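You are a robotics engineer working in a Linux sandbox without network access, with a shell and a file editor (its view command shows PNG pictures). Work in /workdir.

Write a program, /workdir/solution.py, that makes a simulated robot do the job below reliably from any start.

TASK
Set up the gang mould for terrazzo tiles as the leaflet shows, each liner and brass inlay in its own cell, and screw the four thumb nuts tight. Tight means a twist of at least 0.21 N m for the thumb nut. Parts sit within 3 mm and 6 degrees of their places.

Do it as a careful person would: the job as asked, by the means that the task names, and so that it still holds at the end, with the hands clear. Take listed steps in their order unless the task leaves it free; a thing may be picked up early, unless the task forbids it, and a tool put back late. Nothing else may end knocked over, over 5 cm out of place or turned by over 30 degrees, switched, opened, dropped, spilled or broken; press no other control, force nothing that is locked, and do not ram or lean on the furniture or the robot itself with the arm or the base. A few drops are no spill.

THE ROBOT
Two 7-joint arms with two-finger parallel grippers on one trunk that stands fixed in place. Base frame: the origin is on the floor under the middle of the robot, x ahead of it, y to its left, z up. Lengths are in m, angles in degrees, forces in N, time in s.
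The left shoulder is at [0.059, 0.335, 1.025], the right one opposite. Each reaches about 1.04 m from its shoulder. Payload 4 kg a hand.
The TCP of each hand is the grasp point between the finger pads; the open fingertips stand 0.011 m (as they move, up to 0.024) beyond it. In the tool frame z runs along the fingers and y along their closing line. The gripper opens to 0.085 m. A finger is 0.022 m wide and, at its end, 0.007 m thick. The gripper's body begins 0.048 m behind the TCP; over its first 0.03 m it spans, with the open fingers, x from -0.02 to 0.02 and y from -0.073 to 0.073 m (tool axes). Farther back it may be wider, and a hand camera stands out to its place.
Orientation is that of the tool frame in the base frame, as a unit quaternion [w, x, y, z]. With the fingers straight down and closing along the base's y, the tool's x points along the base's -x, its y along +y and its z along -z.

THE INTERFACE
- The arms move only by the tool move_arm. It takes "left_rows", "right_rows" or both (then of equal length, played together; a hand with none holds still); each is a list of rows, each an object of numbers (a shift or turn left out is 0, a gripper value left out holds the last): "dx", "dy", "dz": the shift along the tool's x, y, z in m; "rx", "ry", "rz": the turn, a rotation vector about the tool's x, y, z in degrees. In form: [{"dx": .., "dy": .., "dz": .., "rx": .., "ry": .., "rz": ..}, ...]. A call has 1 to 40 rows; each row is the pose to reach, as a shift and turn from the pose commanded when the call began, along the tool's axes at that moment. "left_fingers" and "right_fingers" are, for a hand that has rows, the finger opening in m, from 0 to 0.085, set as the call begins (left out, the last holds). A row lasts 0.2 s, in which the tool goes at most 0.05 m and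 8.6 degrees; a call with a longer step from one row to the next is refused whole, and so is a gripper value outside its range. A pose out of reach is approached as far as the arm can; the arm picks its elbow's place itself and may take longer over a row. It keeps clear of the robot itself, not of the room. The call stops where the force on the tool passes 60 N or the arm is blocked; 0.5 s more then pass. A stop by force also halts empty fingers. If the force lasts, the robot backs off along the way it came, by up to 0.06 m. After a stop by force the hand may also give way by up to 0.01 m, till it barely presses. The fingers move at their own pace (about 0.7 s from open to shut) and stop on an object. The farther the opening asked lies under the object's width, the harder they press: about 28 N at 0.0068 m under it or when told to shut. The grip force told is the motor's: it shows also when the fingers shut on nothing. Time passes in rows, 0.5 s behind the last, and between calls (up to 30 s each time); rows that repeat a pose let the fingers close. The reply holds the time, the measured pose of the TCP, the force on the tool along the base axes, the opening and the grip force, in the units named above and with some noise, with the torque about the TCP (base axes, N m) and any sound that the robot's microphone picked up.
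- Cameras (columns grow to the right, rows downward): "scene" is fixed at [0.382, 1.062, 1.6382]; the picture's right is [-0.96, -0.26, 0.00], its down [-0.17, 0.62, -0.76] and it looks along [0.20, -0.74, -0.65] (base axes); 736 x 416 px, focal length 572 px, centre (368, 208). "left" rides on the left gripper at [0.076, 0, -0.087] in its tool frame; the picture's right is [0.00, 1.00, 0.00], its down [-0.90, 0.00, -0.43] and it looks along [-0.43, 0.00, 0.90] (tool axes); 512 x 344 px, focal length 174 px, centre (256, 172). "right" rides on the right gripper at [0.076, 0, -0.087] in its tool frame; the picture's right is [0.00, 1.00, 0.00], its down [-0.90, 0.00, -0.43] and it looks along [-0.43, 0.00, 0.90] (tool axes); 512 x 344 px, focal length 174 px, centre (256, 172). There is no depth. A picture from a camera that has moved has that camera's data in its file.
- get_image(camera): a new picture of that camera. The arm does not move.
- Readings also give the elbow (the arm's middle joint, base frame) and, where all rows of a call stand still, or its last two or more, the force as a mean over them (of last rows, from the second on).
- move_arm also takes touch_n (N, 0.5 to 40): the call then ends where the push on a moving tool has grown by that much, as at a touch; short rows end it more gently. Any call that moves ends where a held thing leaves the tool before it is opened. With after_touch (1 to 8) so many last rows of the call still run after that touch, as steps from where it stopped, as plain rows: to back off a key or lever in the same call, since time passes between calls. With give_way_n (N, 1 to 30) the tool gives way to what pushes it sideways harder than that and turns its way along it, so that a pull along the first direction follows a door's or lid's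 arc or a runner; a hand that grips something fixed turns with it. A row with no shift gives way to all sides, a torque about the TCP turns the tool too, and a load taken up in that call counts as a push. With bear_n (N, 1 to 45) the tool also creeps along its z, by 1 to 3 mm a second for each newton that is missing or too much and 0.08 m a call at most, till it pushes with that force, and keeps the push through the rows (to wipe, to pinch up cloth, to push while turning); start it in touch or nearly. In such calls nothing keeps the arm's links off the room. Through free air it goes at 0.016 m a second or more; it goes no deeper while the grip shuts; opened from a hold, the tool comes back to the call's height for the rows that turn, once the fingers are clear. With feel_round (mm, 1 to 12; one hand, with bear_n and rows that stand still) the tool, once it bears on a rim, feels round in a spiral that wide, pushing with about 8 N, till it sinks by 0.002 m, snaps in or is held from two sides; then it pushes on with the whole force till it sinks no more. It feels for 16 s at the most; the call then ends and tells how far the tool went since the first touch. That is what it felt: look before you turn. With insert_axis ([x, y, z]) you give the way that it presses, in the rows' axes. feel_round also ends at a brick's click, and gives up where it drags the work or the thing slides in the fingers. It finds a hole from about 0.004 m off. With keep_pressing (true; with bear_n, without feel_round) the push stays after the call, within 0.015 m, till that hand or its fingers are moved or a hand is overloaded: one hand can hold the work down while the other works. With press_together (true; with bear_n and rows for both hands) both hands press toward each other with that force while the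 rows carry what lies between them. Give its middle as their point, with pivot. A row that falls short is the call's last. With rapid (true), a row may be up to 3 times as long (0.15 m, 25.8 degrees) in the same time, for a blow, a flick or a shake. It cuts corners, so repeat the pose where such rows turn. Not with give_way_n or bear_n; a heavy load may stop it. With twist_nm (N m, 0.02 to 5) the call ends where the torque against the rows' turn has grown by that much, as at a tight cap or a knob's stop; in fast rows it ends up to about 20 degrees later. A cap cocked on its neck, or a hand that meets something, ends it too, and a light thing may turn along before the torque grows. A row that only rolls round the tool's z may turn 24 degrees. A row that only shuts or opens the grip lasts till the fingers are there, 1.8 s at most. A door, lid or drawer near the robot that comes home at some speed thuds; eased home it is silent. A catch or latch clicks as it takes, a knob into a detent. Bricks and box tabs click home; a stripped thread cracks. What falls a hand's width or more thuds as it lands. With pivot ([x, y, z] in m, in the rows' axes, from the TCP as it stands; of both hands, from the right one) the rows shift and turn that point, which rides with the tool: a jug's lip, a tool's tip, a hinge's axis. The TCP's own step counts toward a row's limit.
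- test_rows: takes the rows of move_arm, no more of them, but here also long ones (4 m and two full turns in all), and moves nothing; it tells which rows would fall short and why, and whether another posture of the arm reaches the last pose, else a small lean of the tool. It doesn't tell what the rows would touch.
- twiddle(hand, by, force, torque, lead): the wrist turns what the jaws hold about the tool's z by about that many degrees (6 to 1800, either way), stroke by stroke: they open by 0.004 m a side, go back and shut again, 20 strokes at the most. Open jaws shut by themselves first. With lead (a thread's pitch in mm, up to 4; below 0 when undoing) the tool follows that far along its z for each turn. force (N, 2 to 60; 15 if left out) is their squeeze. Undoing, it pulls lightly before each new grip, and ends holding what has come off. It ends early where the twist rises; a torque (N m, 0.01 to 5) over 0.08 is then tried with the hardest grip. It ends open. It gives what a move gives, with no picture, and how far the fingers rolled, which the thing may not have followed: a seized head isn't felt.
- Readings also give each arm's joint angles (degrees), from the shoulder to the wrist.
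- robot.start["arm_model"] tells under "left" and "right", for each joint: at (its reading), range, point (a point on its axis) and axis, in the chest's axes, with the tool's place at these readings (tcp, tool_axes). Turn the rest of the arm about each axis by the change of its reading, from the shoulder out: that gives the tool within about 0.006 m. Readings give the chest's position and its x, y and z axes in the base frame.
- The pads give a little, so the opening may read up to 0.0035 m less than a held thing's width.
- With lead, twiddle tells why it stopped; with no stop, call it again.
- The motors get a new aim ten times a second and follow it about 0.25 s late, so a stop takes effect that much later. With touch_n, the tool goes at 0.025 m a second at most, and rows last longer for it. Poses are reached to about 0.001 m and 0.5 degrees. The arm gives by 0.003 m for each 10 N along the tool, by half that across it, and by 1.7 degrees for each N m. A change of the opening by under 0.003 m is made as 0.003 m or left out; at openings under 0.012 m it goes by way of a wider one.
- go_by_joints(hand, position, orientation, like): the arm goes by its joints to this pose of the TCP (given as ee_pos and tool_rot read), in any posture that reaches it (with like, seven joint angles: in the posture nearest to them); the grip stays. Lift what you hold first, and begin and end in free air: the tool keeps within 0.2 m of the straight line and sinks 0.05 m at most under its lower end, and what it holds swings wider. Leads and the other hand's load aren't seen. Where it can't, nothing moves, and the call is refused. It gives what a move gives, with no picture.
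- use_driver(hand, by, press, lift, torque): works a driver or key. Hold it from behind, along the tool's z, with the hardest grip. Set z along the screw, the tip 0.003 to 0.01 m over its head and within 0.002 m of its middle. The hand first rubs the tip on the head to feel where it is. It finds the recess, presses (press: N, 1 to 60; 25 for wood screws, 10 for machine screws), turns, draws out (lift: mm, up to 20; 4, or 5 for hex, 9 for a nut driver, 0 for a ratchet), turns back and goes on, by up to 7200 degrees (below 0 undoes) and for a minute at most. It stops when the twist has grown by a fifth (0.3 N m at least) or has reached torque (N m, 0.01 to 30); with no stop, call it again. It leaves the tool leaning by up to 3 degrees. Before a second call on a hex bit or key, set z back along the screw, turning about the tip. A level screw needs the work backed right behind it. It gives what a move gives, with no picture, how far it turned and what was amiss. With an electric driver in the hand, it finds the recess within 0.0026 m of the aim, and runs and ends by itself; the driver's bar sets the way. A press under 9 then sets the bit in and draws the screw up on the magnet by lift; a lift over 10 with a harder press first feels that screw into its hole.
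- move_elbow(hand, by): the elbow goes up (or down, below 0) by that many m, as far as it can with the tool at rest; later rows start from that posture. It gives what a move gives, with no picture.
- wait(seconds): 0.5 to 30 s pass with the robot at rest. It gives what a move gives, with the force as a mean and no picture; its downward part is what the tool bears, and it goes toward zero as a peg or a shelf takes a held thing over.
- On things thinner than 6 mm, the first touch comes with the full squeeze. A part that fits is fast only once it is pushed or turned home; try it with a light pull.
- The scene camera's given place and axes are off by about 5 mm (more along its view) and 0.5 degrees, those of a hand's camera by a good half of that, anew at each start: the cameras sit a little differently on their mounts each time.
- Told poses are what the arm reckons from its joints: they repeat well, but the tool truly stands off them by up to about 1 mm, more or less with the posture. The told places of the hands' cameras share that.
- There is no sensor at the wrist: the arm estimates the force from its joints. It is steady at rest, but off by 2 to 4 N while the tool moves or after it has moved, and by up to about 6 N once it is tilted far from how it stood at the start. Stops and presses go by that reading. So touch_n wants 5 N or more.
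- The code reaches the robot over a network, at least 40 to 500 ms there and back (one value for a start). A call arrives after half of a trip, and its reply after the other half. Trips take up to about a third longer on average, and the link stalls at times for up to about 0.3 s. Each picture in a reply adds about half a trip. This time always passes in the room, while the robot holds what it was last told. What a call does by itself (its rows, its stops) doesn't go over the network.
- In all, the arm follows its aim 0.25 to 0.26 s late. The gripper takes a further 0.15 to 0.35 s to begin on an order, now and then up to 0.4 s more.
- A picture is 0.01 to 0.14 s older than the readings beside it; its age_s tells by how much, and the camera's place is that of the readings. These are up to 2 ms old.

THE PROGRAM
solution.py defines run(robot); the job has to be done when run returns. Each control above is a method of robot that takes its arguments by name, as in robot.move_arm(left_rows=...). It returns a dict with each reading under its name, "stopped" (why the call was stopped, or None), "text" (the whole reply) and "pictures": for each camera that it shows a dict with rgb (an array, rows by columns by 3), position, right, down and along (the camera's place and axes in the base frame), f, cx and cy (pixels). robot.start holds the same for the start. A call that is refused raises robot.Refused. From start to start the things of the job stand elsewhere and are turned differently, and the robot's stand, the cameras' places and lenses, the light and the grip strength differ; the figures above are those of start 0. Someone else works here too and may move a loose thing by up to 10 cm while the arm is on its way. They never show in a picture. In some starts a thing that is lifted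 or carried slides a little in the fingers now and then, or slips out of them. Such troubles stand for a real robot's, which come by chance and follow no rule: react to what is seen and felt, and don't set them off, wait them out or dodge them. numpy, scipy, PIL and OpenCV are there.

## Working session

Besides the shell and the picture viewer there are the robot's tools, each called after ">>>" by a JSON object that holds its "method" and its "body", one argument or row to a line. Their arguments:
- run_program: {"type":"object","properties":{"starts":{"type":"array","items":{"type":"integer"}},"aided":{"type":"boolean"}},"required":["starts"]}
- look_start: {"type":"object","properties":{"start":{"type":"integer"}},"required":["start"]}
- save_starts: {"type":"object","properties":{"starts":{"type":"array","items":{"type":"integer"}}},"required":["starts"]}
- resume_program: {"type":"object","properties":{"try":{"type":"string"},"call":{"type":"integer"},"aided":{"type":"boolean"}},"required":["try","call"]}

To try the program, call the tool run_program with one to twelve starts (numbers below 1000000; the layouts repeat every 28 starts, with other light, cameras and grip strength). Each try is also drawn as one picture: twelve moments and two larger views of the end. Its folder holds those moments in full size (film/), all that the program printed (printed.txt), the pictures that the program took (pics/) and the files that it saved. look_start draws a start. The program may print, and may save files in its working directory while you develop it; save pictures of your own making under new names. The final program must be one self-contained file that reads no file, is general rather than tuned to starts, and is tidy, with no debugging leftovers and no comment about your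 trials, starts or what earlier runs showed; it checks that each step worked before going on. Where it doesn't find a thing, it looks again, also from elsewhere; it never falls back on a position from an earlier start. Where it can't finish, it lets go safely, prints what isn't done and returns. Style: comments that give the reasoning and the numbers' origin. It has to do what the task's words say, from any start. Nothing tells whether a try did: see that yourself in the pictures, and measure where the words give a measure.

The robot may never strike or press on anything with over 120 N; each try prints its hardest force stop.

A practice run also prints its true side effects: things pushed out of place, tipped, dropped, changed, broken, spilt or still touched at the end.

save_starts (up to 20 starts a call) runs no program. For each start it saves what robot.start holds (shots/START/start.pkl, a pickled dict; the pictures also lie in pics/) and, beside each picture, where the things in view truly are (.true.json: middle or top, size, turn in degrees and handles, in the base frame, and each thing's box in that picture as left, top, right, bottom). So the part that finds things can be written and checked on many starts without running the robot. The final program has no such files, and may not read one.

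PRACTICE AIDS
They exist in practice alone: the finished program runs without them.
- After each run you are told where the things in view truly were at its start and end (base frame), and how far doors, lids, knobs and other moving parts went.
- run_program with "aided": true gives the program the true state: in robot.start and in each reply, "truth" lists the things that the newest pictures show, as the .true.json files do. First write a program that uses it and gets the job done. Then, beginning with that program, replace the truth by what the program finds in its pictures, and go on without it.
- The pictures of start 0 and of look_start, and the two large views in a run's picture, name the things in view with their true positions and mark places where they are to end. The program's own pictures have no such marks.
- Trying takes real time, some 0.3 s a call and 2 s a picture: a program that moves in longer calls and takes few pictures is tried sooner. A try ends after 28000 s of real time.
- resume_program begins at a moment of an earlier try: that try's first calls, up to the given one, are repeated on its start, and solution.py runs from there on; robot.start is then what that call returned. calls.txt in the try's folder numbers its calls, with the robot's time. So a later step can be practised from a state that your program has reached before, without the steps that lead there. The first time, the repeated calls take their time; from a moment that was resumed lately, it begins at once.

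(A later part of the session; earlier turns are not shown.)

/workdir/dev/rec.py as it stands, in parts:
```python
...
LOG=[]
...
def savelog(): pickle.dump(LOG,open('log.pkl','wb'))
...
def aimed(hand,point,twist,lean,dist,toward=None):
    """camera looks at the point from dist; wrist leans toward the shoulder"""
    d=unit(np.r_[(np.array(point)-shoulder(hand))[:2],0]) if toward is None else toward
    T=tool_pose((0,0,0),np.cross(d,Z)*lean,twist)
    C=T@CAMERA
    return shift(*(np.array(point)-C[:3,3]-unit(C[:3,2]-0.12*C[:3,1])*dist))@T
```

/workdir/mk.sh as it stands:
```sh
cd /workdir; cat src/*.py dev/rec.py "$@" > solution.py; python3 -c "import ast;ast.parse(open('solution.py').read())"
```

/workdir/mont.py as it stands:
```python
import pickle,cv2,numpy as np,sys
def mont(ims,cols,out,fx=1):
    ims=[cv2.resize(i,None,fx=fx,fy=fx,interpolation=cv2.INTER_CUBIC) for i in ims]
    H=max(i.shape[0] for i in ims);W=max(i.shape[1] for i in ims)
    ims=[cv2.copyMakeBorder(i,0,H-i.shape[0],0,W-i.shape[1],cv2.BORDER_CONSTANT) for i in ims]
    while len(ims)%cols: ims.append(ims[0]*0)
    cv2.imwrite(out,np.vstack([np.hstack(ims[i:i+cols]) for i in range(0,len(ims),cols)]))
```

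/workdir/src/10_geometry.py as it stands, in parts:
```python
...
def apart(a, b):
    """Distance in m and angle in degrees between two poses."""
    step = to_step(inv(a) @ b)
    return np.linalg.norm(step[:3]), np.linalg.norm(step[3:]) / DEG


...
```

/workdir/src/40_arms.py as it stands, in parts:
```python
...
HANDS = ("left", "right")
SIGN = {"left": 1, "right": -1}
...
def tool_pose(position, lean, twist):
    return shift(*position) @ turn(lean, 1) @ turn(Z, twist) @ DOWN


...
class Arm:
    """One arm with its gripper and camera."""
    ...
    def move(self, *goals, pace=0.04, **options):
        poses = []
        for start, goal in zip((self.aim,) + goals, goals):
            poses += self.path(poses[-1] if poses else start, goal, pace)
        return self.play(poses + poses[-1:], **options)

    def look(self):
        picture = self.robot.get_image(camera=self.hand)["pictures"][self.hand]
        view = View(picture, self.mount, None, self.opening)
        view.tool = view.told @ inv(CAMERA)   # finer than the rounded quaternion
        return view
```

View /workdir/v/a.png

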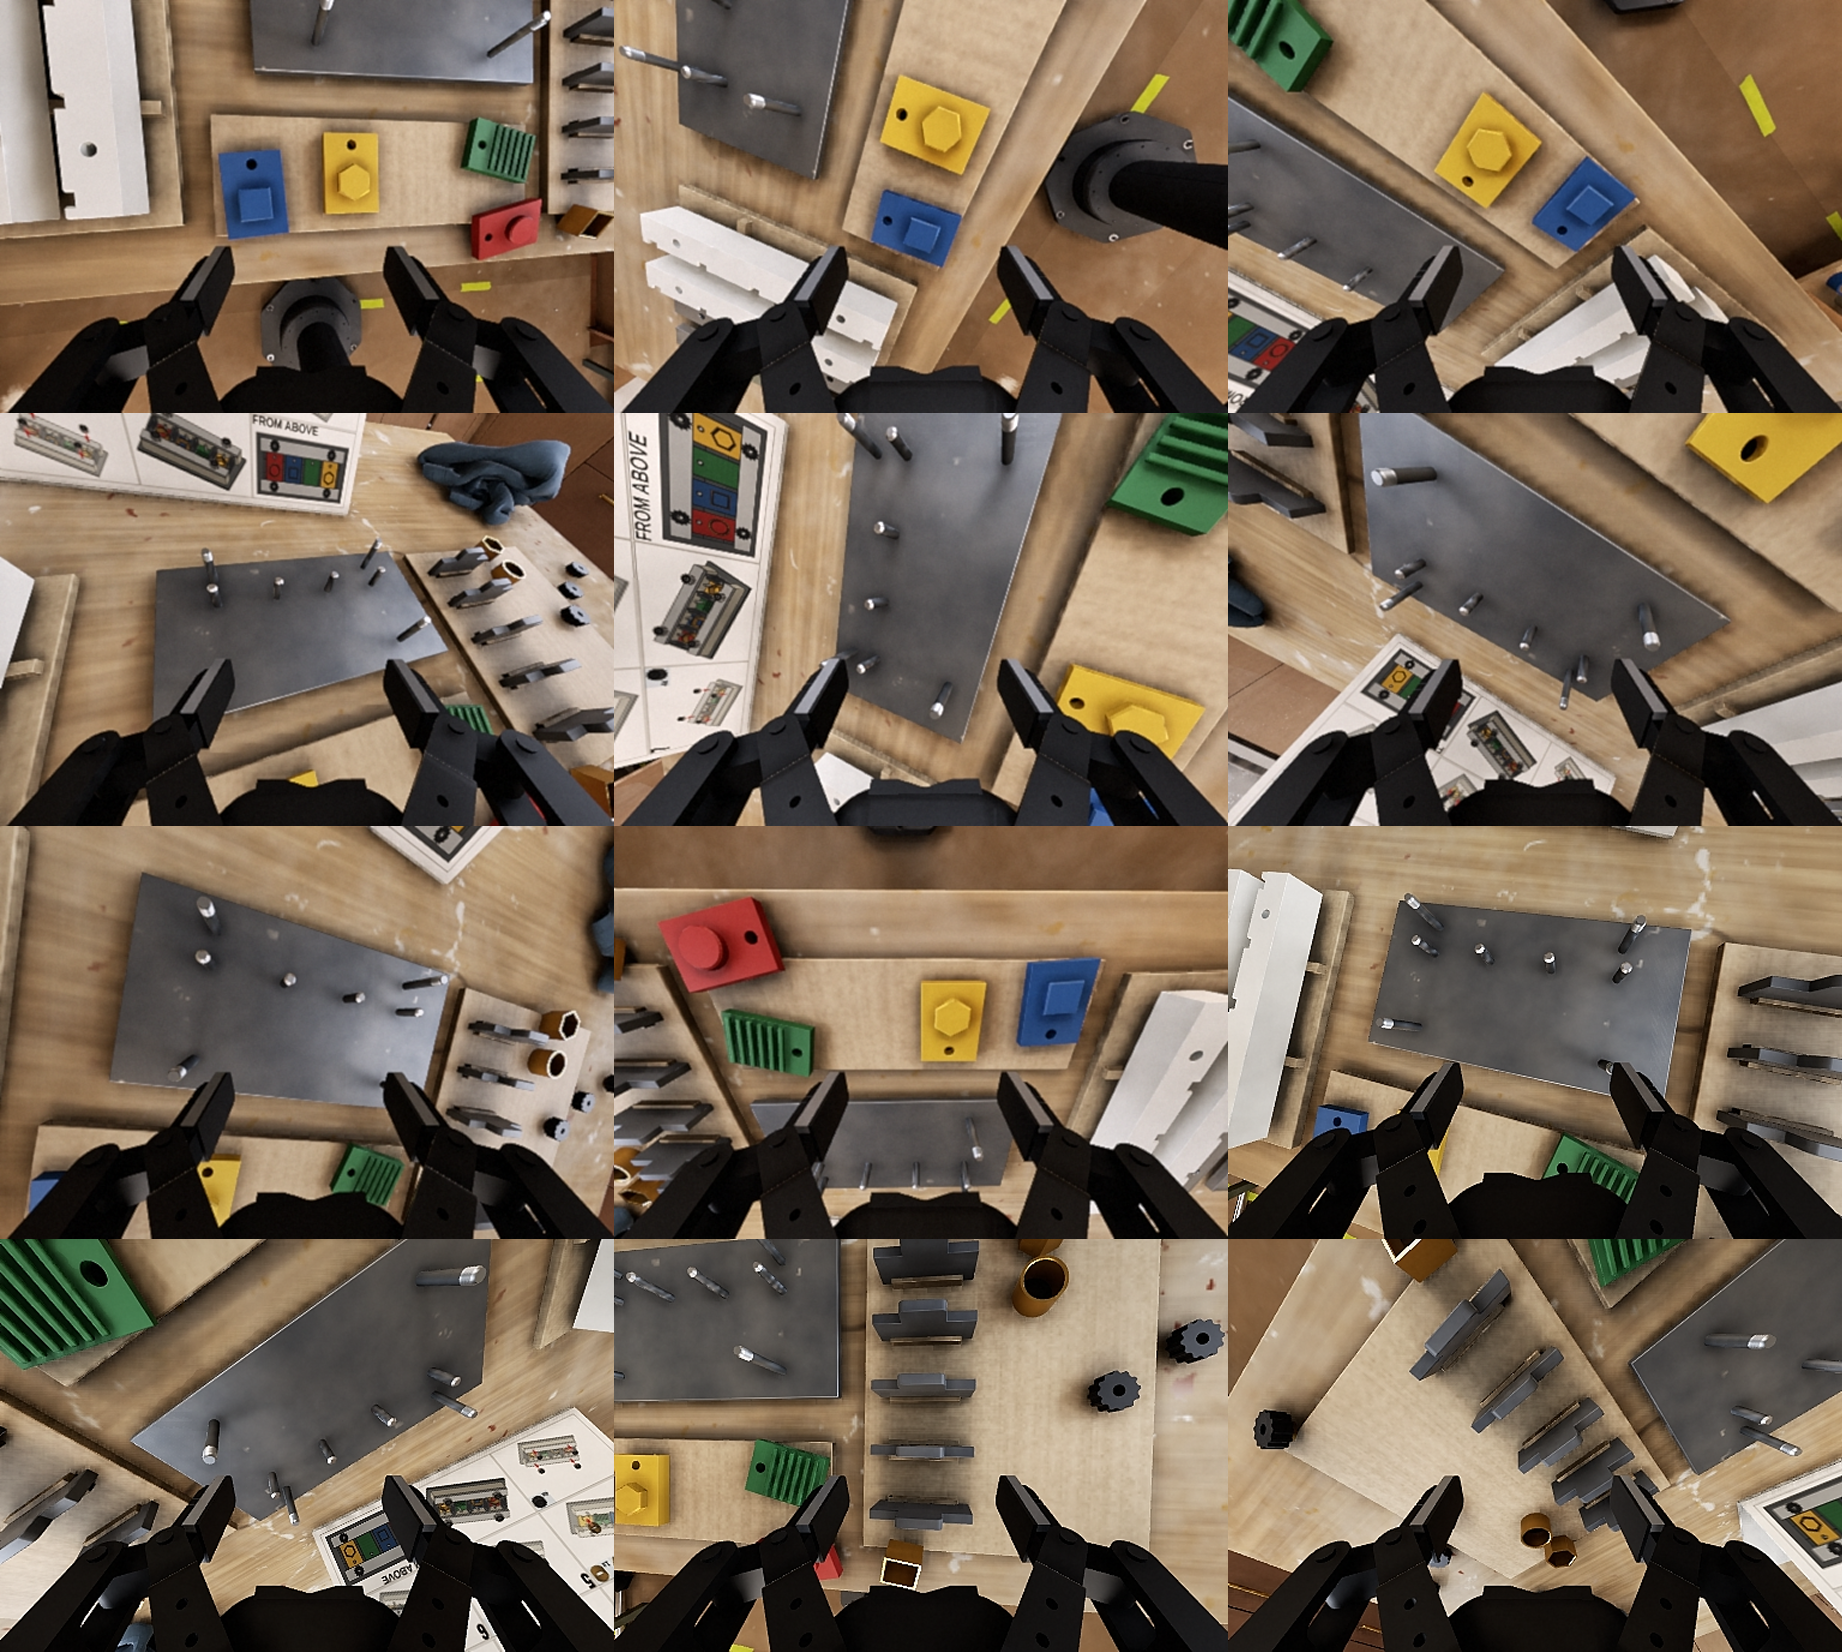

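```bash
cd /workdir; python3 -c "
import pickle,numpy as np
for s in range(0,28):
    d=pickle.load(open(f'shots/{s}/start.pkl','rb'))
    print(s,d['left_ee_pos'],d['left_joint angles'],d['right_ee_pos'],d['right_tool_rot'],d['chest position'])
" | cut -c1-220 | head -14
cat > dev/e5.py <<'EOF'
def run(robot):
    R=dict(robot.start); arms={h:Arm(robot,h,R) for h in HANDS}
    base=[t for t in robot.start['truth'] if t['name']=='gang mould base'][0]['centre']
    p=(base[0],base[1],0.76)
    def go(a,T,tag):
        a.move(T); a.look(tag); LOG[-1]['J']=a.readings[a.hand+'_joint angles']; LOG[-1]['T']=a.pose; LOG[-1]['aim']=T
    arms['right'].move(tool_pose((0.5,-0.5,0.95),np.zeros(3),-90))
    for h in HANDS:
        a=arms[h]; s=SIGN[h]
        for y in (0.52,0.40,0.28,0.16,0.04):
            go(a,tool_pose((0.67,s*(y+0.076),0.873),np.zeros(3),s*90),'survey')
        for tw,le,d in ((20,20,0.17),(160,30,0.17),(250,25,0.19)):
            T=aimed(h,p,s*tw,le,d); T[2,3]=max(T[2,3],0.835)
            go(a,T,'cal')
        a.move(tool_pose((0.5,s*0.5,0.95),np.zeros(3),s*170))
    for l in LOG: print(l['tag'],l['cam'],l['J'],np.round(apart(l['T'],l['aim']),3))
    savelog()
EOF
./mk.sh dev/e5.py
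```

```text
0 [0.5165, 0.1687, 0.9932] [-5.9, 32.4, -42.4, 81.1, 21.9, 74.9, 142.1] [0.4726, -0.2679, 1.0203] [0.0, 0.001, 1.0, 0.001] [0.0002, -0.0, 1.0249]
1 [0.5237, 0.1455, 1.0] [4.6, 30.9, -28.6, 77.4, 14.7, 75.3, 146.5] [0.4792, -0.257, 1.0546] [0.0, 0.001, 1.0, 0.0] [-0.0001, 0.0, 1.0247]
2 [0.448, 0.1025, 1.0567] [11.4, 22.0, -28.2, 79.9, 10.3, 80.6, 140.5] [0.4529, -0.3005, 1.0474] [0.001, 0.0, 1.0, 0.0] [0.0, 0.0001, 1.0248]
3 [0.53, 0.1196, 1.0139] [7.7, 32.7, -29.3, 71.9, 15.6, 79.2, 144.1] [0.5085, -0.2999, 1.0332] [0.001, -0.001, 1.0, 0.0] [0.0001, 0.0, 1.0248]
4 [0.4274, 0.1693, 1.0826] [-0.7, 14.8, -32.0, 84.9, 7.9, 82.4, 148.7] [0.4825, -0.25, 0.9905] [0.0, 0.0, 1.0, 0.0] [-0.0001, -0.0, 1.0249]
5 [0.513, 0.1785, 1.0105] [-5.6, 29.9, -39.5, 80.4, 19.0, 76.4, 145.5] [0.4917, -0.2319, 0.9954] [0.0, 0.001, 1.0, 0.0] [-0.0001, 0.0, 1.025]
6 [0.4722, 0.2697, 1.0852] [-24.2, 20.0, -46.7, 81.4, 14.5, 84.8, 157.8] [0.4491, -0.1005, 1.055] [0.001, 0.0, 1.0, 0.001] [0.0001, 0.0001, 1.0248]
7 [0.4203, 0.1872, 1.0761] [1.4, 12.2, -25.2, 88.4, 5.3, 80.5, 153.0] [0.5177, -0.166, 1.022] [0.0, 0.001, 1.0, 0.0] [-0.0, 0.0, 1.0248]
8 [0.456, 0.0567, 1.01] [22.3, 26.6, -19.2, 80.2, 8.8, 74.7, 138.1] [0.4899, -0.4231, 1.0722] [-0.001, 0.0, 1.0, 0.0] [0.0002, -0.0001, 1.0247]
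9 [0.4296, 0.1643, 1.0758] [-0.6, 15.8, -32.9, 85.2, 8.6, 81.5, 147.4] [0.491, -0.2331, 1.003] [0.001, 0.0, 1.0, 0.0] [-0.0001, -0.0001, 1.0248]
10 [0.5141, 0.1762, 0.9899] [-8.0, 32.5, -44.4, 82.6, 23.0, 74.2, 141.9] [0.4832, -0.2479, 1.0702] [0.001, 0.0, 1.0, 0.001] [0.0001, -0.0001, 1.0249]
11 [0.507, 0.1962, 1.004] [-6.1, 27.7, -35.5, 83.7, 16.3, 73.8, 149.1] [0.4715, -0.2711, 1.0348] [0.001, 0.001, 1.0, 0.0] [0.0, -0.0, 1.0249]
12 [0.5046, 0.2, 1.0118] [-9.5, 28.1, -40.6, 83.2, 18.4, 75.5, 147.6] [0.4987, -0.2179, 1.059] [0.001, 0.002, 1.0, 0.001] [-0.0002, 0.0, 1.0247]
13 [0.5329, 0.1021, 1.0162] [9.0, 34.4, -31.2, 69.2, 17.3, 80.9, 141.6] [0.4453, -0.3119, 1.0502] [0.001, 0.001, 1.0, 0.0] [-0.0001, 0.0002, 1.0248]
```

>>> {"method": "run_program", "body": {
  "starts": [0,1,2,3],
  "aided": true
}}

```text
start 0: the program ran to its end; ended at 65 s after 35 calls; force stops 0; side effects: none; picture: runs/008_start0/film.png
truly, at the start (base frame, m): gang mould base middle [0.754, 0.025, 0.767], turned -89.0 degrees; slotted side middle [0.689, 0.262, 0.771], turned 2.0 degrees; clamp strap middle [0.684, 0.434, 0.761], turned 2.0 degrees; slotted side middle [0.688, 0.319, 0.771], turned 2.0 degrees; clamp strap middle [0.686, 0.377, 0.761], turned 2.0 degrees; divider middle [0.585, -0.195, 0.77], turned -90.0 degrees; divider middle [0.635, -0.195, 0.77], turned -90.0 degrees; divider middle [0.685, -0.195, 0.77], turned -90.0 degrees; divider middle [0.735, -0.195, 0.77], turned -90.0 degrees; divider middle [0.785, -0.195, 0.77], turned -90.0 degrees; round inlay middle [0.765, -0.284, 0.758], turned -90.0 degrees; red liner middle [0.531, -0.081, 0.755], turned 14.0 degrees; square inlay middle [0.536, -0.179, 0.755], turned -13.0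 degrees; blue liner middle [0.574, 0.166, 0.756], turned -86.0 degrees; green liner middle [0.61, -0.07, 0.755], turned -14.0 degrees; hexagon inlay middle [0.814, -0.287, 0.758], turned -91.0 degrees
truly, at the end (base frame, m): gang mould base middle [0.754, 0.025, 0.767], turned -89.0 degrees; slotted side middle [0.689, 0.262, 0.771], turned 2.0 degrees; clamp strap middle [0.684, 0.434, 0.761], turned 2.0 degrees; slotted side middle [0.688, 0.319, 0.771], turned 2.0 degrees; clamp strap middle [0.686, 0.377, 0.761], turned 2.0 degrees; divider middle [0.585, -0.195, 0.77], turned -90.0 degrees; divider middle [0.635, -0.195, 0.77], turned -90.0 degrees; divider middle [0.685, -0.195, 0.77], turned -90.0 degrees; divider middle [0.735, -0.195, 0.77], turned -90.0 degrees; divider middle [0.785, -0.195, 0.77], turned -90.0 degrees; round inlay middle [0.765, -0.284, 0.758], turned -90.0 degrees; red liner middle [0.531, -0.081, 0.755], turned 14.0 degrees; square inlay middle [0.536, -0.179, 0.755], turned -13.0 degrees; green liner middle [0.61, -0.07, 0.755], turned -14.0 degrees; hexagon inlay middle [0.814, -0.287, 0.758], turned -91.0 degrees; yellow liner middle [0.59, 0.084, 0.756], turned -90.0 degrees
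survey left [-28.7, 59.0, -15.5, 43.6, 13.5, 78.5, 107.9] [0.001 0.256]
survey left [-20.0, 53.0, -15.6, 56.7, 13.2, 72.0, 96.3] [0.    0.256]
survey left [-9.5, 50.6, -15.6, 61.8, 12.9, 69.4, 84.8] [0.001 0.303]
survey left [2.0, 51.6, -15.4, 59.7, 12.7, 70.4, 74.0] [0.001 0.303]
survey left [13.8, 55.7, -14.7, 50.8, 12.7, 74.6, 64.4] [0.001 0.162]
cal left [12.0, 60.4, -27.0, 55.3, 30.4, 49.8, 121.5] [0.001 0.282]
cal left [27.2, 47.5, 5.8, 83.6, -11.0, 19.2, 4.8] [0.001 0.452]
cal left [40.7, 52.7, 31.2, 73.1, -39.5, 38.0, -68.8] [0.001 0.201]
survey right [-36.1, 64.0, -44.2, 42.2, 39.1, 83.7, 98.2] [0.001 0.229]
survey right [-30.5, 59.0, -45.7, 56.4, 39.0, 77.7, 83.0] [0.001 0.303]
survey right [-21.1, 56.9, -46.0, 61.6, 38.7, 75.3, 70.3] [0.001 0.303]
survey right [-8.8, 57.3, -44.1, 59.4, 37.2, 75.8, 60.6] [0.    0.162]
survey right [4.8, 61.0, -43.2, 49.7, 37.4, 80.1, 53.2] [0.001 0.162]
cal right [10.1, 68.9, -51.2, 47.7, 55.1, 60.2, 111.4] [0.001 0.133]
cal right [17.5, 51.4, -18.3, 77.7, 33.2, 25.1, -32.3] [0.001 0.11 ]
cal right [28.2, 53.1, -0.5, 66.0, 1.8, 35.9, -99.8] [0.001 0.183]

start 1: the program ran to its end; ended at 51 s after 35 calls; force stops 0; side effects: none; picture: runs/008_start1/film.png
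truly, at the start (base frame, m): gang mould base middle [0.745, 0.014, 0.767], turned -89.0 degrees; slotted side middle [0.685, 0.214, 0.771], turned 0.0 degrees; clamp strap middle [0.685, 0.386, 0.761], turned 0.0 degrees; slotted side middle [0.685, 0.271, 0.771], turned 0.0 degrees; clamp strap middle [0.685, 0.329, 0.761], turned 0.0 degrees; divider middle [0.585, -0.245, 0.77], turned -90.0 degrees; divider middle [0.635, -0.245, 0.77], turned -90.0 degrees; divider middle [0.685, -0.245, 0.77], turned -90.0 degrees; divider middle [0.735, -0.245, 0.77], turned -90.0 degrees; divider middle [0.785, -0.245, 0.77], turned -90.0 degrees; round inlay middle [0.566, -0.34, 0.758], turned -28.0 degrees; red liner middle [0.59, -0.044, 0.756], turned -90.0 degrees; square inlay middle [0.626, -0.333, 0.758], turned -78.0 degrees; blue liner middle [0.617, 0.1, 0.756], turned -19.0 degrees; green liner middle [0.602, -0.135, 0.755], turned 75.0 degrees; hexagon inlay middle [0.735, -0.349, 0.758], turned 159.0 degrees
truly, at the end (base frame, m): gang mould base middle [0.745, 0.014, 0.767], turned -89.0 degrees; slotted side middle [0.685, 0.214, 0.771], turned 0.0 degrees; clamp strap middle [0.685, 0.386, 0.761], turned 0.0 degrees; slotted side middle [0.685, 0.271, 0.771], turned 0.0 degrees; clamp strap middle [0.685, 0.329, 0.761], turned 0.0 degrees; divider middle [0.585, -0.245, 0.77], turned -90.0 degrees; divider middle [0.635, -0.245, 0.77], turned -90.0 degrees; divider middle [0.685, -0.245, 0.77], turned -90.0 degrees; divider middle [0.735, -0.245, 0.77], turned -90.0 degrees; divider middle [0.785, -0.245, 0.77], turned -90.0 degrees; round inlay middle [0.566, -0.34, 0.758], turned -28.0 degrees; red liner middle [0.59, -0.044, 0.756], turned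 -90.0 degrees; square inlay middle [0.626, -0.333, 0.758], turned -78.0 degrees; blue liner middle [0.617, 0.1, 0.756], turned -19.0 degrees; green liner middle [0.602, -0.135, 0.755], turned 75.0 degrees; hexagon inlay middle [0.735, -0.349, 0.758], turned 159.0 degrees
survey left [-24.7, 58.3, -3.0, 43.5, 2.5, 78.2, 112.8] [0.001 0.199]
survey left [-15.1, 51.8, -3.6, 57.4, 3.0, 70.8, 102.1] [0.    0.229]
survey left [-4.4, 49.4, -4.1, 62.6, 3.3, 68.0, 90.7] [0.001 0.229]
survey left [7.6, 50.4, -2.4, 60.3, 2.0, 69.3, 80.2] [0.001 0.   ]
survey left [18.3, 55.0, -2.5, 50.5, 2.2, 74.6, 69.6] [0.    0.199]
cal left [16.3, 58.2, -17.1, 57.0, 19.0, 47.0, 126.5] [0.001 0.138]
cal left [31.9, 47.4, 12.7, 84.5, -26.5, 20.5, 16.5] [0.001 0.477]
cal left [45.9, 54.3, 39.9, 74.2, -49.3, 41.2, -64.0] [0.    0.184]
survey right [-35.0, 62.9, -39.1, 42.5, 34.6, 82.5, 99.6] [0.    0.229]
survey right [-29.0, 57.5, -40.5, 56.5, 34.4, 76.2, 85.2] [0.    0.229]
survey right [-18.9, 55.2, -39.4, 61.4, 32.8, 73.5, 73.4] [0.001 0.162]
survey right [-7.3, 56.0, -39.3, 59.5, 32.9, 74.4, 62.8] [0.    0.162]
survey right [5.9, 59.8, -38.8, 49.9, 33.4, 78.9, 54.8] [0.001 0.162]
cal right [9.4, 65.9, -46.3, 52.4, 50.7, 56.9, 111.5] [0.001 0.421]
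cal right [19.9, 49.3, -12.5, 81.2, 24.8, 21.5, -26.2] [0.001 0.274]
cal right [31.9, 51.2, 7.8, 70.3, -9.6, 33.7, -91.8] [0.    0.378]

start 2: the program ran to its end; ended at 52 s after 35 calls; force stops 0; side effects: none; picture: runs/008_start2/film.png
truly, at the start (base frame, m): gang mould base middle [0.747, 0.001, 0.767], turned -95.0 degrees; slotted side middle [0.712, 0.209, 0.771], turned -1.0 degrees; clamp strap middle [0.715, 0.381, 0.761], turned -1.0 degrees; slotted side middle [0.713, 0.266, 0.771], turned -1.0 degrees; clamp strap middle [0.714, 0.324, 0.761], turned -1.0 degrees; divider middle [0.585, -0.245, 0.77], turned -90.0 degrees; divider middle [0.635, -0.245, 0.77], turned -90.0 degrees; divider middle [0.685, -0.245, 0.77], turned -90.0 degrees; divider middle [0.735, -0.245, 0.77], turned -90.0 degrees; divider middle [0.785, -0.245, 0.77], turned -90.0 degrees; round inlay middle [0.606, -0.329, 0.758], turned -143.0 degrees; red liner middle [0.568, -0.057, 0.756], turned 71.0 degrees; square inlay middle [0.536, -0.27, 0.755], turned 1.0 degrees; blue liner middle [0.572, 0.106, 0.756], turned -86.0 degrees; green liner middle [0.587, -0.128, 0.755], turned -86.0 degrees; hexagon inlay middle [0.685, -0.334, 0.758], turned -90.0 degrees
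truly, at the end (base frame, m): gang mould base middle [0.747, 0.001, 0.767], turned -95.0 degrees; slotted side middle [0.712, 0.209, 0.771], turned -1.0 degrees; clamp strap middle [0.715, 0.381, 0.761], turned -1.0 degrees; slotted side middle [0.713, 0.266, 0.771], turned -1.0 degrees; clamp strap middle [0.714, 0.324, 0.761], turned -1.0 degrees; divider middle [0.585, -0.245, 0.77], turned -90.0 degrees; divider middle [0.635, -0.245, 0.77], turned -90.0 degrees; divider middle [0.685, -0.245, 0.77], turned -90.0 degrees; divider middle [0.735, -0.245, 0.77], turned -90.0 degrees; divider middle [0.785, -0.245, 0.77], turned -90.0 degrees; round inlay middle [0.606, -0.329, 0.758], turned -143.0 degrees; red liner middle [0.568, -0.057, 0.756], turned 71.0 degrees; square inlay middle [0.536, -0.27, 0.755], turned 1.0 degrees; blue liner middle [0.572, 0.106, 0.756], turned -86.0 degrees; green liner middle [0.587, -0.128, 0.755], turned -86.0 degrees; hexagon inlay middle [0.685, -0.334, 0.758], turned -90.0 degrees
survey left [-23.9, 58.5, -0.4, 43.0, 0.1, 78.8, 113.7] [0.    0.362]
survey left [-13.9, 51.4, -1.0, 58.0, 0.9, 70.3, 103.2] [0.001 0.397]
survey left [-2.5, 49.1, 0.1, 62.9, 0.0, 67.8, 92.7] [0.    0.199]
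survey left [8.5, 50.2, -0.4, 60.7, 0.4, 69.0, 81.3] [0.    0.199]
survey left [19.8, 55.0, 1.2, 50.5, -0.9, 74.7, 70.9] [0.001 0.281]
cal left [18.7, 58.8, -13.8, 55.0, 15.3, 47.6, 127.9] [0.    0.231]
cal left [33.8, 48.2, 14.8, 82.9, -29.3, 21.8, 17.8] [0.001 0.189]
cal left [46.7, 55.6, 41.3, 71.9, -50.1, 43.0, -65.5] [0.    0.241]
survey right [-36.4, 64.5, -46.1, 42.1, 41.0, 84.3, 97.2] [0.001 0.199]
survey right [-31.1, 59.5, -47.6, 56.5, 40.6, 78.2, 82.1] [0.001 0.162]
survey right [-21.8, 57.4, -47.7, 61.6, 40.0, 75.9, 69.6] [0.001 0.162]
survey right [-9.8, 58.1, -47.3, 59.6, 39.9, 76.7, 59.1] [0.001 0.   ]
survey right [4.4, 61.2, -44.7, 49.9, 38.7, 80.4, 52.5] [0.001 0.   ]
cal right [6.5, 67.2, -52.6, 54.1, 57.4, 58.5, 108.9] [0.001 0.132]
cal right [15.1, 49.9, -19.3, 81.8, 36.6, 23.3, -34.4] [0.001 0.039]
cal right [26.2, 50.9, -1.9, 70.6, 3.7, 33.7, -99.7] [0.001 0.171]

start 3: the program ran to its end; ended at 53 s after 35 calls; force stops 0; side effects: none; picture: runs/008_start3/film.png
truly, at the start (base frame, m): gang mould base middle [0.74, -0.057, 0.767], turned -92.0 degrees; slotted side middle [0.685, 0.164, 0.771], turned 0.0 degrees; clamp strap middle [0.685, 0.336, 0.761], turned 0.0 degrees; slotted side middle [0.685, 0.221, 0.771], turned 0.0 degrees; clamp strap middle [0.685, 0.279, 0.761], turned 0.0 degrees; divider middle [0.585, -0.295, 0.77], turned -90.0 degrees; divider middle [0.635, -0.295, 0.77], turned -90.0 degrees; divider middle [0.685, -0.295, 0.77], turned -90.0 degrees; divider middle [0.735, -0.295, 0.77], turned -90.0 degrees; divider middle [0.785, -0.295, 0.77], turned -90.0 degrees; round inlay middle [0.804, -0.414, 0.758], turned -140.0 degrees; red liner middle [0.588, -0.096, 0.756], turned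 -91.0 degrees; square inlay middle [0.605, -0.384, 0.758], turned -90.0 degrees; blue liner middle [0.55, 0.067, 0.756], turned 35.0 degrees; green liner middle [0.587, -0.174, 0.755], turned -91.0 degrees; hexagon inlay middle [0.531, -0.385, 0.755], turned 108.0 degrees
truly, at the end (base frame, m): gang mould base middle [0.74, -0.057, 0.767], turned -92.0 degrees; slotted side middle [0.685, 0.164, 0.771], turned 0.0 degrees; clamp strap middle [0.685, 0.336, 0.761], turned 0.0 degrees; slotted side middle [0.685, 0.221, 0.771], turned 0.0 degrees; clamp strap middle [0.685, 0.279, 0.761], turned 0.0 degrees; divider middle [0.585, -0.295, 0.77], turned -90.0 degrees; divider middle [0.635, -0.295, 0.77], turned -90.0 degrees; divider middle [0.685, -0.295, 0.77], turned -90.0 degrees; divider middle [0.735, -0.295, 0.77], turned -90.0 degrees; divider middle [0.785, -0.295, 0.77], turned -90.0 degrees; round inlay middle [0.804, -0.414, 0.758], turned -140.0 degrees; red liner middle [0.588, -0.096, 0.756], turned -91.0 degrees; square inlay middle [0.605, -0.384, 0.758], turned -90.0 degrees; blue liner middle [0.55, 0.067, 0.756], turned 35.0 degrees; green liner middle [0.587, -0.174, 0.755], turned -91.0 degrees; hexagon inlay middle [0.531, -0.385, 0.755], turned 108.0 degrees
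survey left [-25.6, 58.6, -5.8, 43.1, 4.8, 78.6, 111.9] [0.    0.229]
survey left [-15.3, 51.8, -4.2, 57.4, 3.6, 70.9, 101.4] [0.001 0.181]
survey left [-4.7, 49.5, -4.7, 62.4, 3.9, 68.2, 90.1] [0.001 0.162]
survey left [6.5, 50.5, -4.9, 60.4, 4.1, 69.3, 78.8] [0.001 0.199]
survey left [18.0, 55.0, -3.4, 50.7, 3.0, 74.4, 69.1] [0.001 0.229]
cal left [22.1, 62.1, -17.2, 48.0, 18.4, 51.8, 123.3] [0.   0.16]
cal left [37.0, 50.4, 13.3, 77.7, -23.3, 24.2, 7.8] [0.001 0.204]
cal left [48.0, 57.1, 38.1, 66.1, -45.8, 44.2, -73.5] [0.    0.143]
survey right [-32.5, 61.1, -29.2, 42.9, 25.6, 80.4, 102.8] [0.002 0.   ]
survey right [-25.9, 55.2, -30.9, 56.9, 26.1, 73.7, 89.2] [0.    0.199]
survey right [-15.6, 52.8, -30.2, 61.9, 25.1, 71.1, 77.6] [0.    0.115]
survey right [-3.6, 53.6, -29.2, 59.8, 24.3, 72.0, 67.4] [0.001 0.162]
survey right [9.2, 57.5, -27.8, 50.4, 23.7, 76.5, 59.2] [0.001 0.162]
cal right [3.9, 59.8, -39.4, 63.5, 45.1, 49.5, 113.7] [0.001 0.136]
cal right [20.3, 45.0, -2.5, 89.4, 6.0, 15.6, -7.1] [0.   0.23]
cal right [34.2, 48.1, 20.1, 79.3, -27.5, 31.7, -72.9] [0.    0.115]
```

```bash
ls /workdir/runs
```

```text
002_start1
004_start0
005_start0
006_start0
007_start0
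008_start0
008_start1
008_start2
008_start3
```

```bash
cd /workdir; sed -i '/for l in LOG: print/d' dev/e5.py; ./mk.sh dev/e5.py
```

```text
(no output)
```

>>> {"method": "run_program", "body": {
  "starts": [7,8,11,13,14,19,22,24],
  "aided": true
}}

```text
start 7: the program ran to its end; ended at 58 s after 35 calls; force stops 0; side effects: none; picture: runs/009_start7/film.png
truly, at the start (base frame, m): gang mould base middle [0.754, 0.145, 0.767], turned -89.0 degrees; slotted side middle [0.761, 0.595, 0.754], turned 176.0 degrees; clamp strap middle [0.678, 0.542, 0.761], turned -2.0 degrees; slotted side middle [0.674, 0.427, 0.771], turned -2.0 degrees; clamp strap middle [0.676, 0.485, 0.761], turned -2.0 degrees; divider middle [0.585, -0.095, 0.77], turned -90.0 degrees; divider middle [0.635, -0.095, 0.77], turned -90.0 degrees; divider middle [0.685, -0.095, 0.77], turned -90.0 degrees; divider middle [0.735, -0.095, 0.77], turned -90.0 degrees; divider middle [0.785, -0.095, 0.77], turned -90.0 degrees; round inlay middle [0.537, -0.151, 0.756], turned -118.0 degrees; red liner middle [0.525, 0.104, 0.753], turned 175.0 degrees; square inlay middle [0.586, -0.214, 0.758], turned 26.0 degrees; blue liner middle [0.571, 0.273, 0.756], turned -132.0 degrees; green liner middle [0.559, 0.014, 0.755], turned 177.0 degrees; hexagon inlay middle [0.685, -0.184, 0.758], turned -90.0 degrees
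truly, at the end (base frame, m): gang mould base middle [0.754, 0.145, 0.767], turned -89.0 degrees; slotted side middle [0.761, 0.595, 0.754], turned 176.0 degrees; clamp strap middle [0.678, 0.542, 0.761], turned -2.0 degrees; slotted side middle [0.674, 0.427, 0.771], turned -2.0 degrees; clamp strap middle [0.676, 0.485, 0.761], turned -2.0 degrees; divider middle [0.635, -0.095, 0.77], turned -90.0 degrees; divider middle [0.685, -0.095, 0.77], turned -90.0 degrees; divider middle [0.735, -0.095, 0.77], turned -90.0 degrees; divider middle [0.785, -0.095, 0.77], turned -90.0 degrees; round inlay middle [0.537, -0.151, 0.756], turned -118.0 degrees; red liner middle [0.525, 0.104, 0.753], turned 175.0 degrees; square inlay middle [0.586, -0.214, 0.758], turned 26.0 degrees; blue liner middle [0.571, 0.273, 0.756], turned -132.0 degrees; green liner middle [0.559, 0.014, 0.755], turned 177.0 degrees; hexagon inlay middle [0.685, -0.184, 0.758], turned -90.0 degrees; yellow liner middle [0.535, 0.185, 0.755], turned -80.0 degrees

start 8: the program ran to its end; ended at 42 s after 36 calls; force stops 0; side effects: none; picture: runs/009_start8/film.png
truly, at the start (base frame, m): gang mould base middle [0.747, -0.073, 0.767], turned 95.0 degrees; slotted side middle [0.685, 0.164, 0.771], turned 0.0 degrees; clamp strap middle [0.685, 0.336, 0.761], turned 0.0 degrees; slotted side middle [0.685, 0.221, 0.771], turned 0.0 degrees; clamp strap middle [0.685, 0.279, 0.761], turned 0.0 degrees; divider middle [0.585, -0.295, 0.77], turned -90.0 degrees; divider middle [0.635, -0.295, 0.77], turned -90.0 degrees; divider middle [0.685, -0.295, 0.77], turned -90.0 degrees; divider middle [0.735, -0.295, 0.77], turned -90.0 degrees; divider middle [0.785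, -0.295, 0.77], turned -90.0 degrees; round inlay middle [0.756, -0.397, 0.758], turned -7.0 degrees; red liner middle [0.523, -0.139, 0.753], turned -177.0 degrees; square inlay middle [0.593, -0.374, 0.758], turned 142.0 degrees; blue liner middle [0.561, 0.061, 0.756], turned 155.0 degrees; green liner middle [0.61, -0.178, 0.755], turned 14.0 degrees; hexagon inlay middle [0.838, -0.418, 0.755], turned -18.0 degrees
truly, at the end (base frame, m): gang mould base middle [0.747, -0.073, 0.767], turned 95.0 degrees; slotted side middle [0.685, 0.164, 0.771], turned 0.0 degrees; clamp strap middle [0.685, 0.336, 0.761], turned 0.0 degrees; slotted side middle [0.685, 0.221, 0.771], turned 0.0 degrees; clamp strap middle [0.685, 0.279, 0.761], turned 0.0 degrees; divider middle [0.585, -0.295, 0.77], turned -90.0 degrees; divider middle [0.635, -0.295, 0.77], turned -90.0 degrees; divider middle [0.685, -0.295, 0.77], turned -90.0 degrees; divider middle [0.735, -0.295, 0.77], turned -90.0 degrees; divider middle [0.785, -0.295, 0.77], turned -90.0 degrees; round inlay middle [0.756, -0.397, 0.758], turned -7.0 degrees; red liner middle [0.523, -0.139, 0.753], turned -177.0 degrees; square inlay middle [0.593, -0.374, 0.758], turned 142.0 degrees; blue liner middle [0.561, 0.061, 0.756], turned 155.0 degrees; green liner middle [0.61, -0.178, 0.755], turned 14.0 degrees; hexagon inlay middle [0.838, -0.418, 0.755], turned -18.0 degrees

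start 11: the program ran to its end; ended at 65 s after 35 calls; force stops 0; side effects: none; picture: runs/009_start11/film.png
truly, at the start (base frame, m): gang mould base middle [0.745, 0.045, 0.767], turned -90.0 degrees; slotted side middle [0.702, 0.252, 0.771], turned 2.0 degrees; clamp strap middle [0.743, 0.443, 0.761], turned -4.0 degrees; slotted side middle [0.735, 0.328, 0.771], turned -4.0 degrees; clamp strap middle [0.739, 0.386, 0.761], turned -4.0 degrees; divider middle [0.585, -0.195, 0.77], turned -90.0 degrees; divider middle [0.635, -0.195, 0.77], turned -90.0 degrees; divider middle [0.685, -0.195, 0.77], turned -90.0 degrees; divider middle [0.735, -0.195, 0.77], turned -90.0 degrees; divider middle [0.785, -0.195, 0.77], turned -90.0 degrees; round inlay middle [0.778, -0.275, 0.758], turned -30.0 degrees; red liner middle [0.592, -0.005, 0.756], turned -89.0 degrees; square inlay middle [0.597, -0.297, 0.758], turned -63.0 degrees; blue liner middle [0.591, 0.151, 0.756], turned -89.0 degrees; green liner middle [0.578, -0.08, 0.755], turned 72.0 degrees; hexagon inlay middle [0.877, -0.276, 0.749], turned -28.0 degrees
truly, at the end (base frame, m): gang mould base middle [0.745, 0.045, 0.767], turned -90.0 degrees; slotted side middle [0.702, 0.252, 0.771], turned 2.0 degrees; clamp strap middle [0.743, 0.443, 0.761], turned -4.0 degrees; slotted side middle [0.735, 0.328, 0.771], turned -4.0 degrees; clamp strap middle [0.739, 0.386, 0.761], turned -4.0 degrees; divider middle [0.585, -0.195, 0.77], turned -90.0 degrees; divider middle [0.635, -0.195, 0.77], turned -90.0 degrees; divider middle [0.685, -0.195, 0.77], turned -90.0 degrees; divider middle [0.735, -0.195, 0.77], turned -90.0 degrees; divider middle [0.785,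 -0.195, 0.77], turned -90.0 degrees; round inlay middle [0.778, -0.275, 0.758], turned -30.0 degrees; red liner middle [0.592, -0.005, 0.756], turned -89.0 degrees; square inlay middle [0.597, -0.297, 0.758], turned -63.0 degrees; blue liner middle [0.591, 0.151, 0.756], turned -89.0 degrees; green liner middle [0.578, -0.08, 0.755], turned 72.0 degrees; hexagon inlay middle [0.877, -0.276, 0.749], turned -28.0 degrees

start 13: the program ran to its end; ended at 56 s after 35 calls; force stops 0; side effects: none; picture: runs/009_start13/film.png
truly, at the start (base frame, m): gang mould base middle [0.748, -0.025, 0.767], turned -90.0 degrees; slotted side middle [0.727, 0.214, 0.771], turned -180.0 degrees; clamp strap middle [0.669, 0.401, 0.761], turned 1.0 degrees; slotted side middle [0.672, 0.286, 0.771], turned 1.0 degrees; clamp strap middle [0.67, 0.344, 0.761], turned 1.0 degrees; divider middle [0.585, -0.245, 0.77], turned -90.0 degrees; divider middle [0.635, -0.245, 0.77], turned -90.0 degrees; divider middle [0.685, -0.245, 0.77], turned -90.0 degrees; divider middle [0.735, -0.245, 0.77], turned -90.0 degrees; divider middle [0.785, -0.245, 0.77], turned -90.0 degrees; round inlay middle [0.816, -0.323, 0.758], turned 73.0 degrees; red liner middle [0.594, -0.034, 0.756], turned -89.0 degrees; square inlay middle [0.741, -0.32, 0.758], turned 20.0 degrees; blue liner middle [0.628, 0.13, 0.756], turned 6.0 degrees; green liner middle [0.589, -0.133, 0.755], turned -89.0 degrees; hexagon inlay middle [0.538, -0.368, 0.756], turned -33.0 degrees
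truly, at the end (base frame, m): gang mould base middle [0.748, -0.025, 0.767], turned -90.0 degrees; slotted side middle [0.727, 0.214, 0.771], turned -180.0 degrees; clamp strap middle [0.669, 0.401, 0.761], turned 1.0 degrees; slotted side middle [0.672, 0.286, 0.771], turned 1.0 degrees; clamp strap middle [0.67, 0.344, 0.761], turned 1.0 degrees; divider middle [0.585, -0.245, 0.77], turned -90.0 degrees; divider middle [0.635, -0.245, 0.77], turned -90.0 degrees; divider middle [0.685, -0.245, 0.77], turned -90.0 degrees; divider middle [0.735, -0.245, 0.77], turned -90.0 degrees; divider middle [0.785, -0.245, 0.77], turned -90.0 degrees; round inlay middle [0.816, -0.323, 0.758], turned 73.0 degrees; red liner middle [0.594, -0.034, 0.756], turned -89.0 degrees; square inlay middle [0.741, -0.32, 0.758], turned 20.0 degrees; blue liner middle [0.628, 0.13, 0.756], turned 6.0 degrees; green liner middle [0.589, -0.133, 0.755], turned -89.0 degrees; hexagon inlay middle [0.538, -0.368, 0.756], turned -33.0 degrees

start 14: the program ran to its end; ended at 52 s after 35 calls; force stops 0; side effects: none; picture: runs/009_start14/film.png
truly, at the start (base frame, m): gang mould base middle [0.746, 0.024, 0.767], turned -91.0 degrees; slotted side middle [0.718, 0.251, 0.771], turned 178.0 degrees; clamp strap middle [0.685, 0.443, 0.761], turned -2.0 degrees; slotted side middle [0.681, 0.328, 0.771], turned -2.0 degrees; clamp strap middle [0.683, 0.386, 0.761], turned -2.0 degrees; divider middle [0.585, -0.195, 0.77], turned -90.0 degrees; divider middle [0.635, -0.195, 0.77], turned -90.0 degrees; divider middle [0.685, -0.195, 0.77], turned -90.0 degrees; divider middle [0.735, -0.195, 0.77], turned -90.0 degrees; divider middle [0.785, -0.195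, 0.77], turned -90.0 degrees; round inlay middle [0.619, -0.307, 0.758], turned -89.0 degrees; red liner middle [0.59, 0.006, 0.756], turned -90.0 degrees; square inlay middle [0.534, -0.166, 0.756], turned 127.0 degrees; blue liner middle [0.616, 0.169, 0.756], turned -160.0 degrees; green liner middle [0.567, -0.084, 0.755], turned 162.0 degrees; hexagon inlay middle [0.685, -0.284, 0.758], turned -90.0 degrees
truly, at the end (base frame, m): gang mould base middle [0.746, 0.024, 0.767], turned -91.0 degrees; slotted side middle [0.718, 0.251, 0.771], turned 178.0 degrees; clamp strap middle [0.685, 0.443, 0.761], turned -2.0 degrees; slotted side middle [0.681, 0.328, 0.771], turned -2.0 degrees; clamp strap middle [0.683, 0.386, 0.761], turned -2.0 degrees; divider middle [0.585, -0.195, 0.77], turned -90.0 degrees; divider middle [0.635, -0.195, 0.77], turned -90.0 degrees; divider middle [0.685, -0.195, 0.77], turned -90.0 degrees; divider middle [0.735, -0.195, 0.77], turned -90.0 degrees; divider middle [0.785, -0.195, 0.77], turned -90.0 degrees; round inlay middle [0.619, -0.307, 0.758], turned -89.0 degrees; red liner middle [0.59, 0.006, 0.756], turned -90.0 degrees; square inlay middle [0.534, -0.166, 0.756], turned 127.0 degrees; blue liner middle [0.616, 0.169, 0.756], turned -160.0 degrees; green liner middle [0.567, -0.084, 0.755], turned 162.0 degrees; hexagon inlay middle [0.685, -0.284, 0.758], turned -90.0 degrees

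start 19: the program ran to its end; ended at 68 s after 35 calls; force stops 0; side effects: none; picture: runs/009_start19/film.png
truly, at the start (base frame, m): gang mould base middle [0.743, -0.074, 0.767], turned -92.0 degrees; slotted side middle [0.7, 0.163, 0.771], turned 0.0 degrees; clamp strap middle [0.699, 0.335, 0.761], turned 0.0 degrees; slotted side middle [0.651, 0.224, 0.771], turned -178.0 degrees; clamp strap middle [0.699, 0.278, 0.761], turned 0.0 degrees; divider middle [0.585, -0.295, 0.77], turned -90.0 degrees; divider middle [0.635, -0.295, 0.77], turned -90.0 degrees; divider middle [0.685, -0.295, 0.77], turned -90.0 degrees; divider middle [0.735, -0.295, 0.77], turned -90.0 degrees; divider middle [0.785, -0.295, 0.77], turned -90.0 degrees; round inlay middle [0.874, -0.379, 0.749], turned 169.0 degrees; red liner middle [0.59, -0.094, 0.756], turned -90.0 degrees; square inlay middle [0.699, -0.382, 0.758], turned -24.0 degrees; blue liner middle [0.533, 0.061, 0.755], turned 157.0 degrees; green liner middle [0.59, -0.172, 0.755], turned -90.0 degrees; hexagon inlay middle [0.537, -0.378, 0.756], turned -85.0 degrees
truly, at the end (base frame, m): gang mould base middle [0.743, -0.074, 0.767], turned -92.0 degrees; slotted side middle [0.7, 0.163, 0.771], turned 0.0 degrees; clamp strap middle [0.699, 0.335, 0.761], turned 0.0 degrees; slotted side middle [0.651, 0.224, 0.771], turned -178.0 degrees; clamp strap middle [0.699, 0.278, 0.761], turned 0.0 degrees; divider middle [0.585, -0.295, 0.77], turned -90.0 degrees; divider middle [0.635, -0.295, 0.77], turned -90.0 degrees; divider middle [0.685, -0.295, 0.77], turned -90.0 degrees; divider middle [0.735, -0.295, 0.77], turned -90.0 degrees; divider middle [0.785, -0.295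, 0.77], turned -90.0 degrees; round inlay middle [0.874, -0.379, 0.749], turned 169.0 degrees; red liner middle [0.59, -0.094, 0.756], turned -90.0 degrees; square inlay middle [0.699, -0.382, 0.758], turned -24.0 degrees; blue liner middle [0.533, 0.061, 0.755], turned 157.0 degrees; green liner middle [0.59, -0.172, 0.755], turned -90.0 degrees; hexagon inlay middle [0.537, -0.378, 0.756], turned -85.0 degrees

start 22: the program ran to its end; ended at 51 s after 35 calls; force stops 0; side effects: none; picture: runs/009_start22/film.png
truly, at the start (base frame, m): gang mould base middle [0.746, 0.049, 0.767], turned -92.0 degrees; slotted side middle [0.66, 0.253, 0.771], turned 6.0 degrees; clamp strap middle [0.702, 0.431, 0.761], turned 1.0 degrees; slotted side middle [0.704, 0.316, 0.771], turned 1.0 degrees; clamp strap middle [0.703, 0.374, 0.761], turned 1.0 degrees; divider middle [0.585, -0.195, 0.77], turned -90.0 degrees; divider middle [0.635, -0.195, 0.77], turned -90.0 degrees; divider middle [0.685, -0.195, 0.77], turned -90.0 degrees; divider middle [0.735, -0.195, 0.77], turned -90.0 degrees; divider middle [0.785, -0.195, 0.77], turned -90.0 degrees; round inlay middle [0.67, -0.287, 0.758], turned 75.0 degrees; red liner middle [0.59, 0.006, 0.756], turned -90.0 degrees; square inlay middle [0.53, -0.309, 0.754], turned -168.0 degrees; blue liner middle [0.536, 0.165, 0.756], turned 15.0 degrees; green liner middle [0.607, -0.07, 0.755], turned -122.0 degrees; hexagon inlay middle [0.82, -0.296, 0.758], turned 101.0 degrees
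truly, at the end (base frame, m): gang mould base middle [0.746, 0.049, 0.767], turned -92.0 degrees; divider middle [0.585, -0.195, 0.77], turned -90.0 degrees; divider middle [0.635, -0.195, 0.77], turned -90.0 degrees; divider middle [0.685, -0.195, 0.77], turned -90.0 degrees; divider middle [0.735, -0.195, 0.77], turned -90.0 degrees; divider middle [0.785, -0.195, 0.77], turned -90.0 degrees; round inlay middle [0.67, -0.287, 0.758], turned 75.0 degrees; red liner middle [0.59, 0.006, 0.756], turned -90.0 degrees; square inlay middle [0.53, -0.309, 0.754], turned -168.0 degrees; blue liner middle [0.536, 0.165, 0.756], turned 15.0 degrees; green liner middle [0.607, -0.07, 0.755], turned -122.0 degrees; hexagon inlay middle [0.82, -0.296, 0.758], turned 101.0 degrees; yellow liner middle [0.59, 0.084, 0.756], turned -90.0 degrees; thumb nut middle [0.56, -0.364, 0.756], turned 55.0 degrees; thumb nut middle [0.734, -0.472, 0.747], turned 44.0 degrees; thumb nut middle [0.787, -0.4, 0.747], turned 168.0 degrees

start 24: the program ran to its end; ended at 40 s after 36 calls; force stops 0; side effects: none; picture: runs/009_start24/film.png
truly, at the start (base frame, m): gang mould base middle [0.749, 0.139, 0.767], turned -87.0 degrees; slotted side middle [0.69, 0.363, 0.771], turned 1.0 degrees; clamp strap middle [0.686, 0.535, 0.761], turned 1.0 degrees; slotted side middle [0.758, 0.417, 0.77], turned -176.0 degrees; clamp strap middle [0.687, 0.478, 0.761], turned 1.0 degrees; divider middle [0.585, -0.095, 0.77], turned -90.0 degrees; divider middle [0.635, -0.095, 0.77], turned -90.0 degrees; divider middle [0.685, -0.095, 0.77], turned -90.0 degrees; divider middle [0.735, -0.095, 0.77], turned -90.0 degrees; divider middle [0.785, -0.095, 0.77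], turned -90.0 degrees; round inlay middle [0.835, -0.235, 0.755], turned -121.0 degrees; red liner middle [0.592, 0.114, 0.756], turned -92.0 degrees; square inlay middle [0.71, -0.172, 0.758], turned -124.0 degrees; blue liner middle [0.584, 0.265, 0.756], turned -177.0 degrees; green liner middle [0.569, 0.031, 0.755], turned 78.0 degrees; hexagon inlay middle [0.552, -0.175, 0.758], turned 45.0 degrees
truly, at the end (base frame, m): gang mould base middle [0.749, 0.139, 0.767], turned -87.0 degrees; slotted side middle [0.69, 0.363, 0.771], turned 1.0 degrees; clamp strap middle [0.686, 0.535, 0.761], turned 1.0 degrees; slotted side middle [0.758, 0.417, 0.77], turned -176.0 degrees; clamp strap middle [0.687, 0.478, 0.761], turned 1.0 degrees; divider middle [0.585, -0.095, 0.77], turned -90.0 degrees; divider middle [0.635, -0.095, 0.77], turned -90.0 degrees; divider middle [0.685, -0.095, 0.77], turned -90.0 degrees; divider middle [0.735, -0.095, 0.77], turned -90.0 degrees; divider middle [0.785, -0.095, 0.77], turned -90.0 degrees; round inlay middle [0.835, -0.235, 0.755], turned -121.0 degrees; red liner middle [0.592, 0.114, 0.756], turned -92.0 degrees; square inlay middle [0.71, -0.172, 0.758], turned -124.0 degrees; blue liner middle [0.584, 0.265, 0.756], turned -177.0 degrees; green liner middle [0.569, 0.031, 0.755], turned 78.0 degrees; hexagon inlay middle [0.552, -0.175, 0.758], turned 45.0 degrees
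```

```bash
cd /workdir; du -sh runs; df -h . | tail -1; python3 -c "
from off import *
L=pickle.load(open('runs/008_start3/log.pkl','rb'))
mont([l['pic']['rgb'][...,::-1] for l in L],4,'v/a.png',fx=0.95)
print(set(t['name'] for l in L for t in l['truth']))
"
```

```text
314M	runs
/dev/vda        252G  1.8G   80G   3% /
{'round inlay', 'gang mould base', 'slotted side', 'red liner', 'green liner', 'clamp strap', 'square inlay', 'divider', 'blue liner', 'hexagon inlay'}
```

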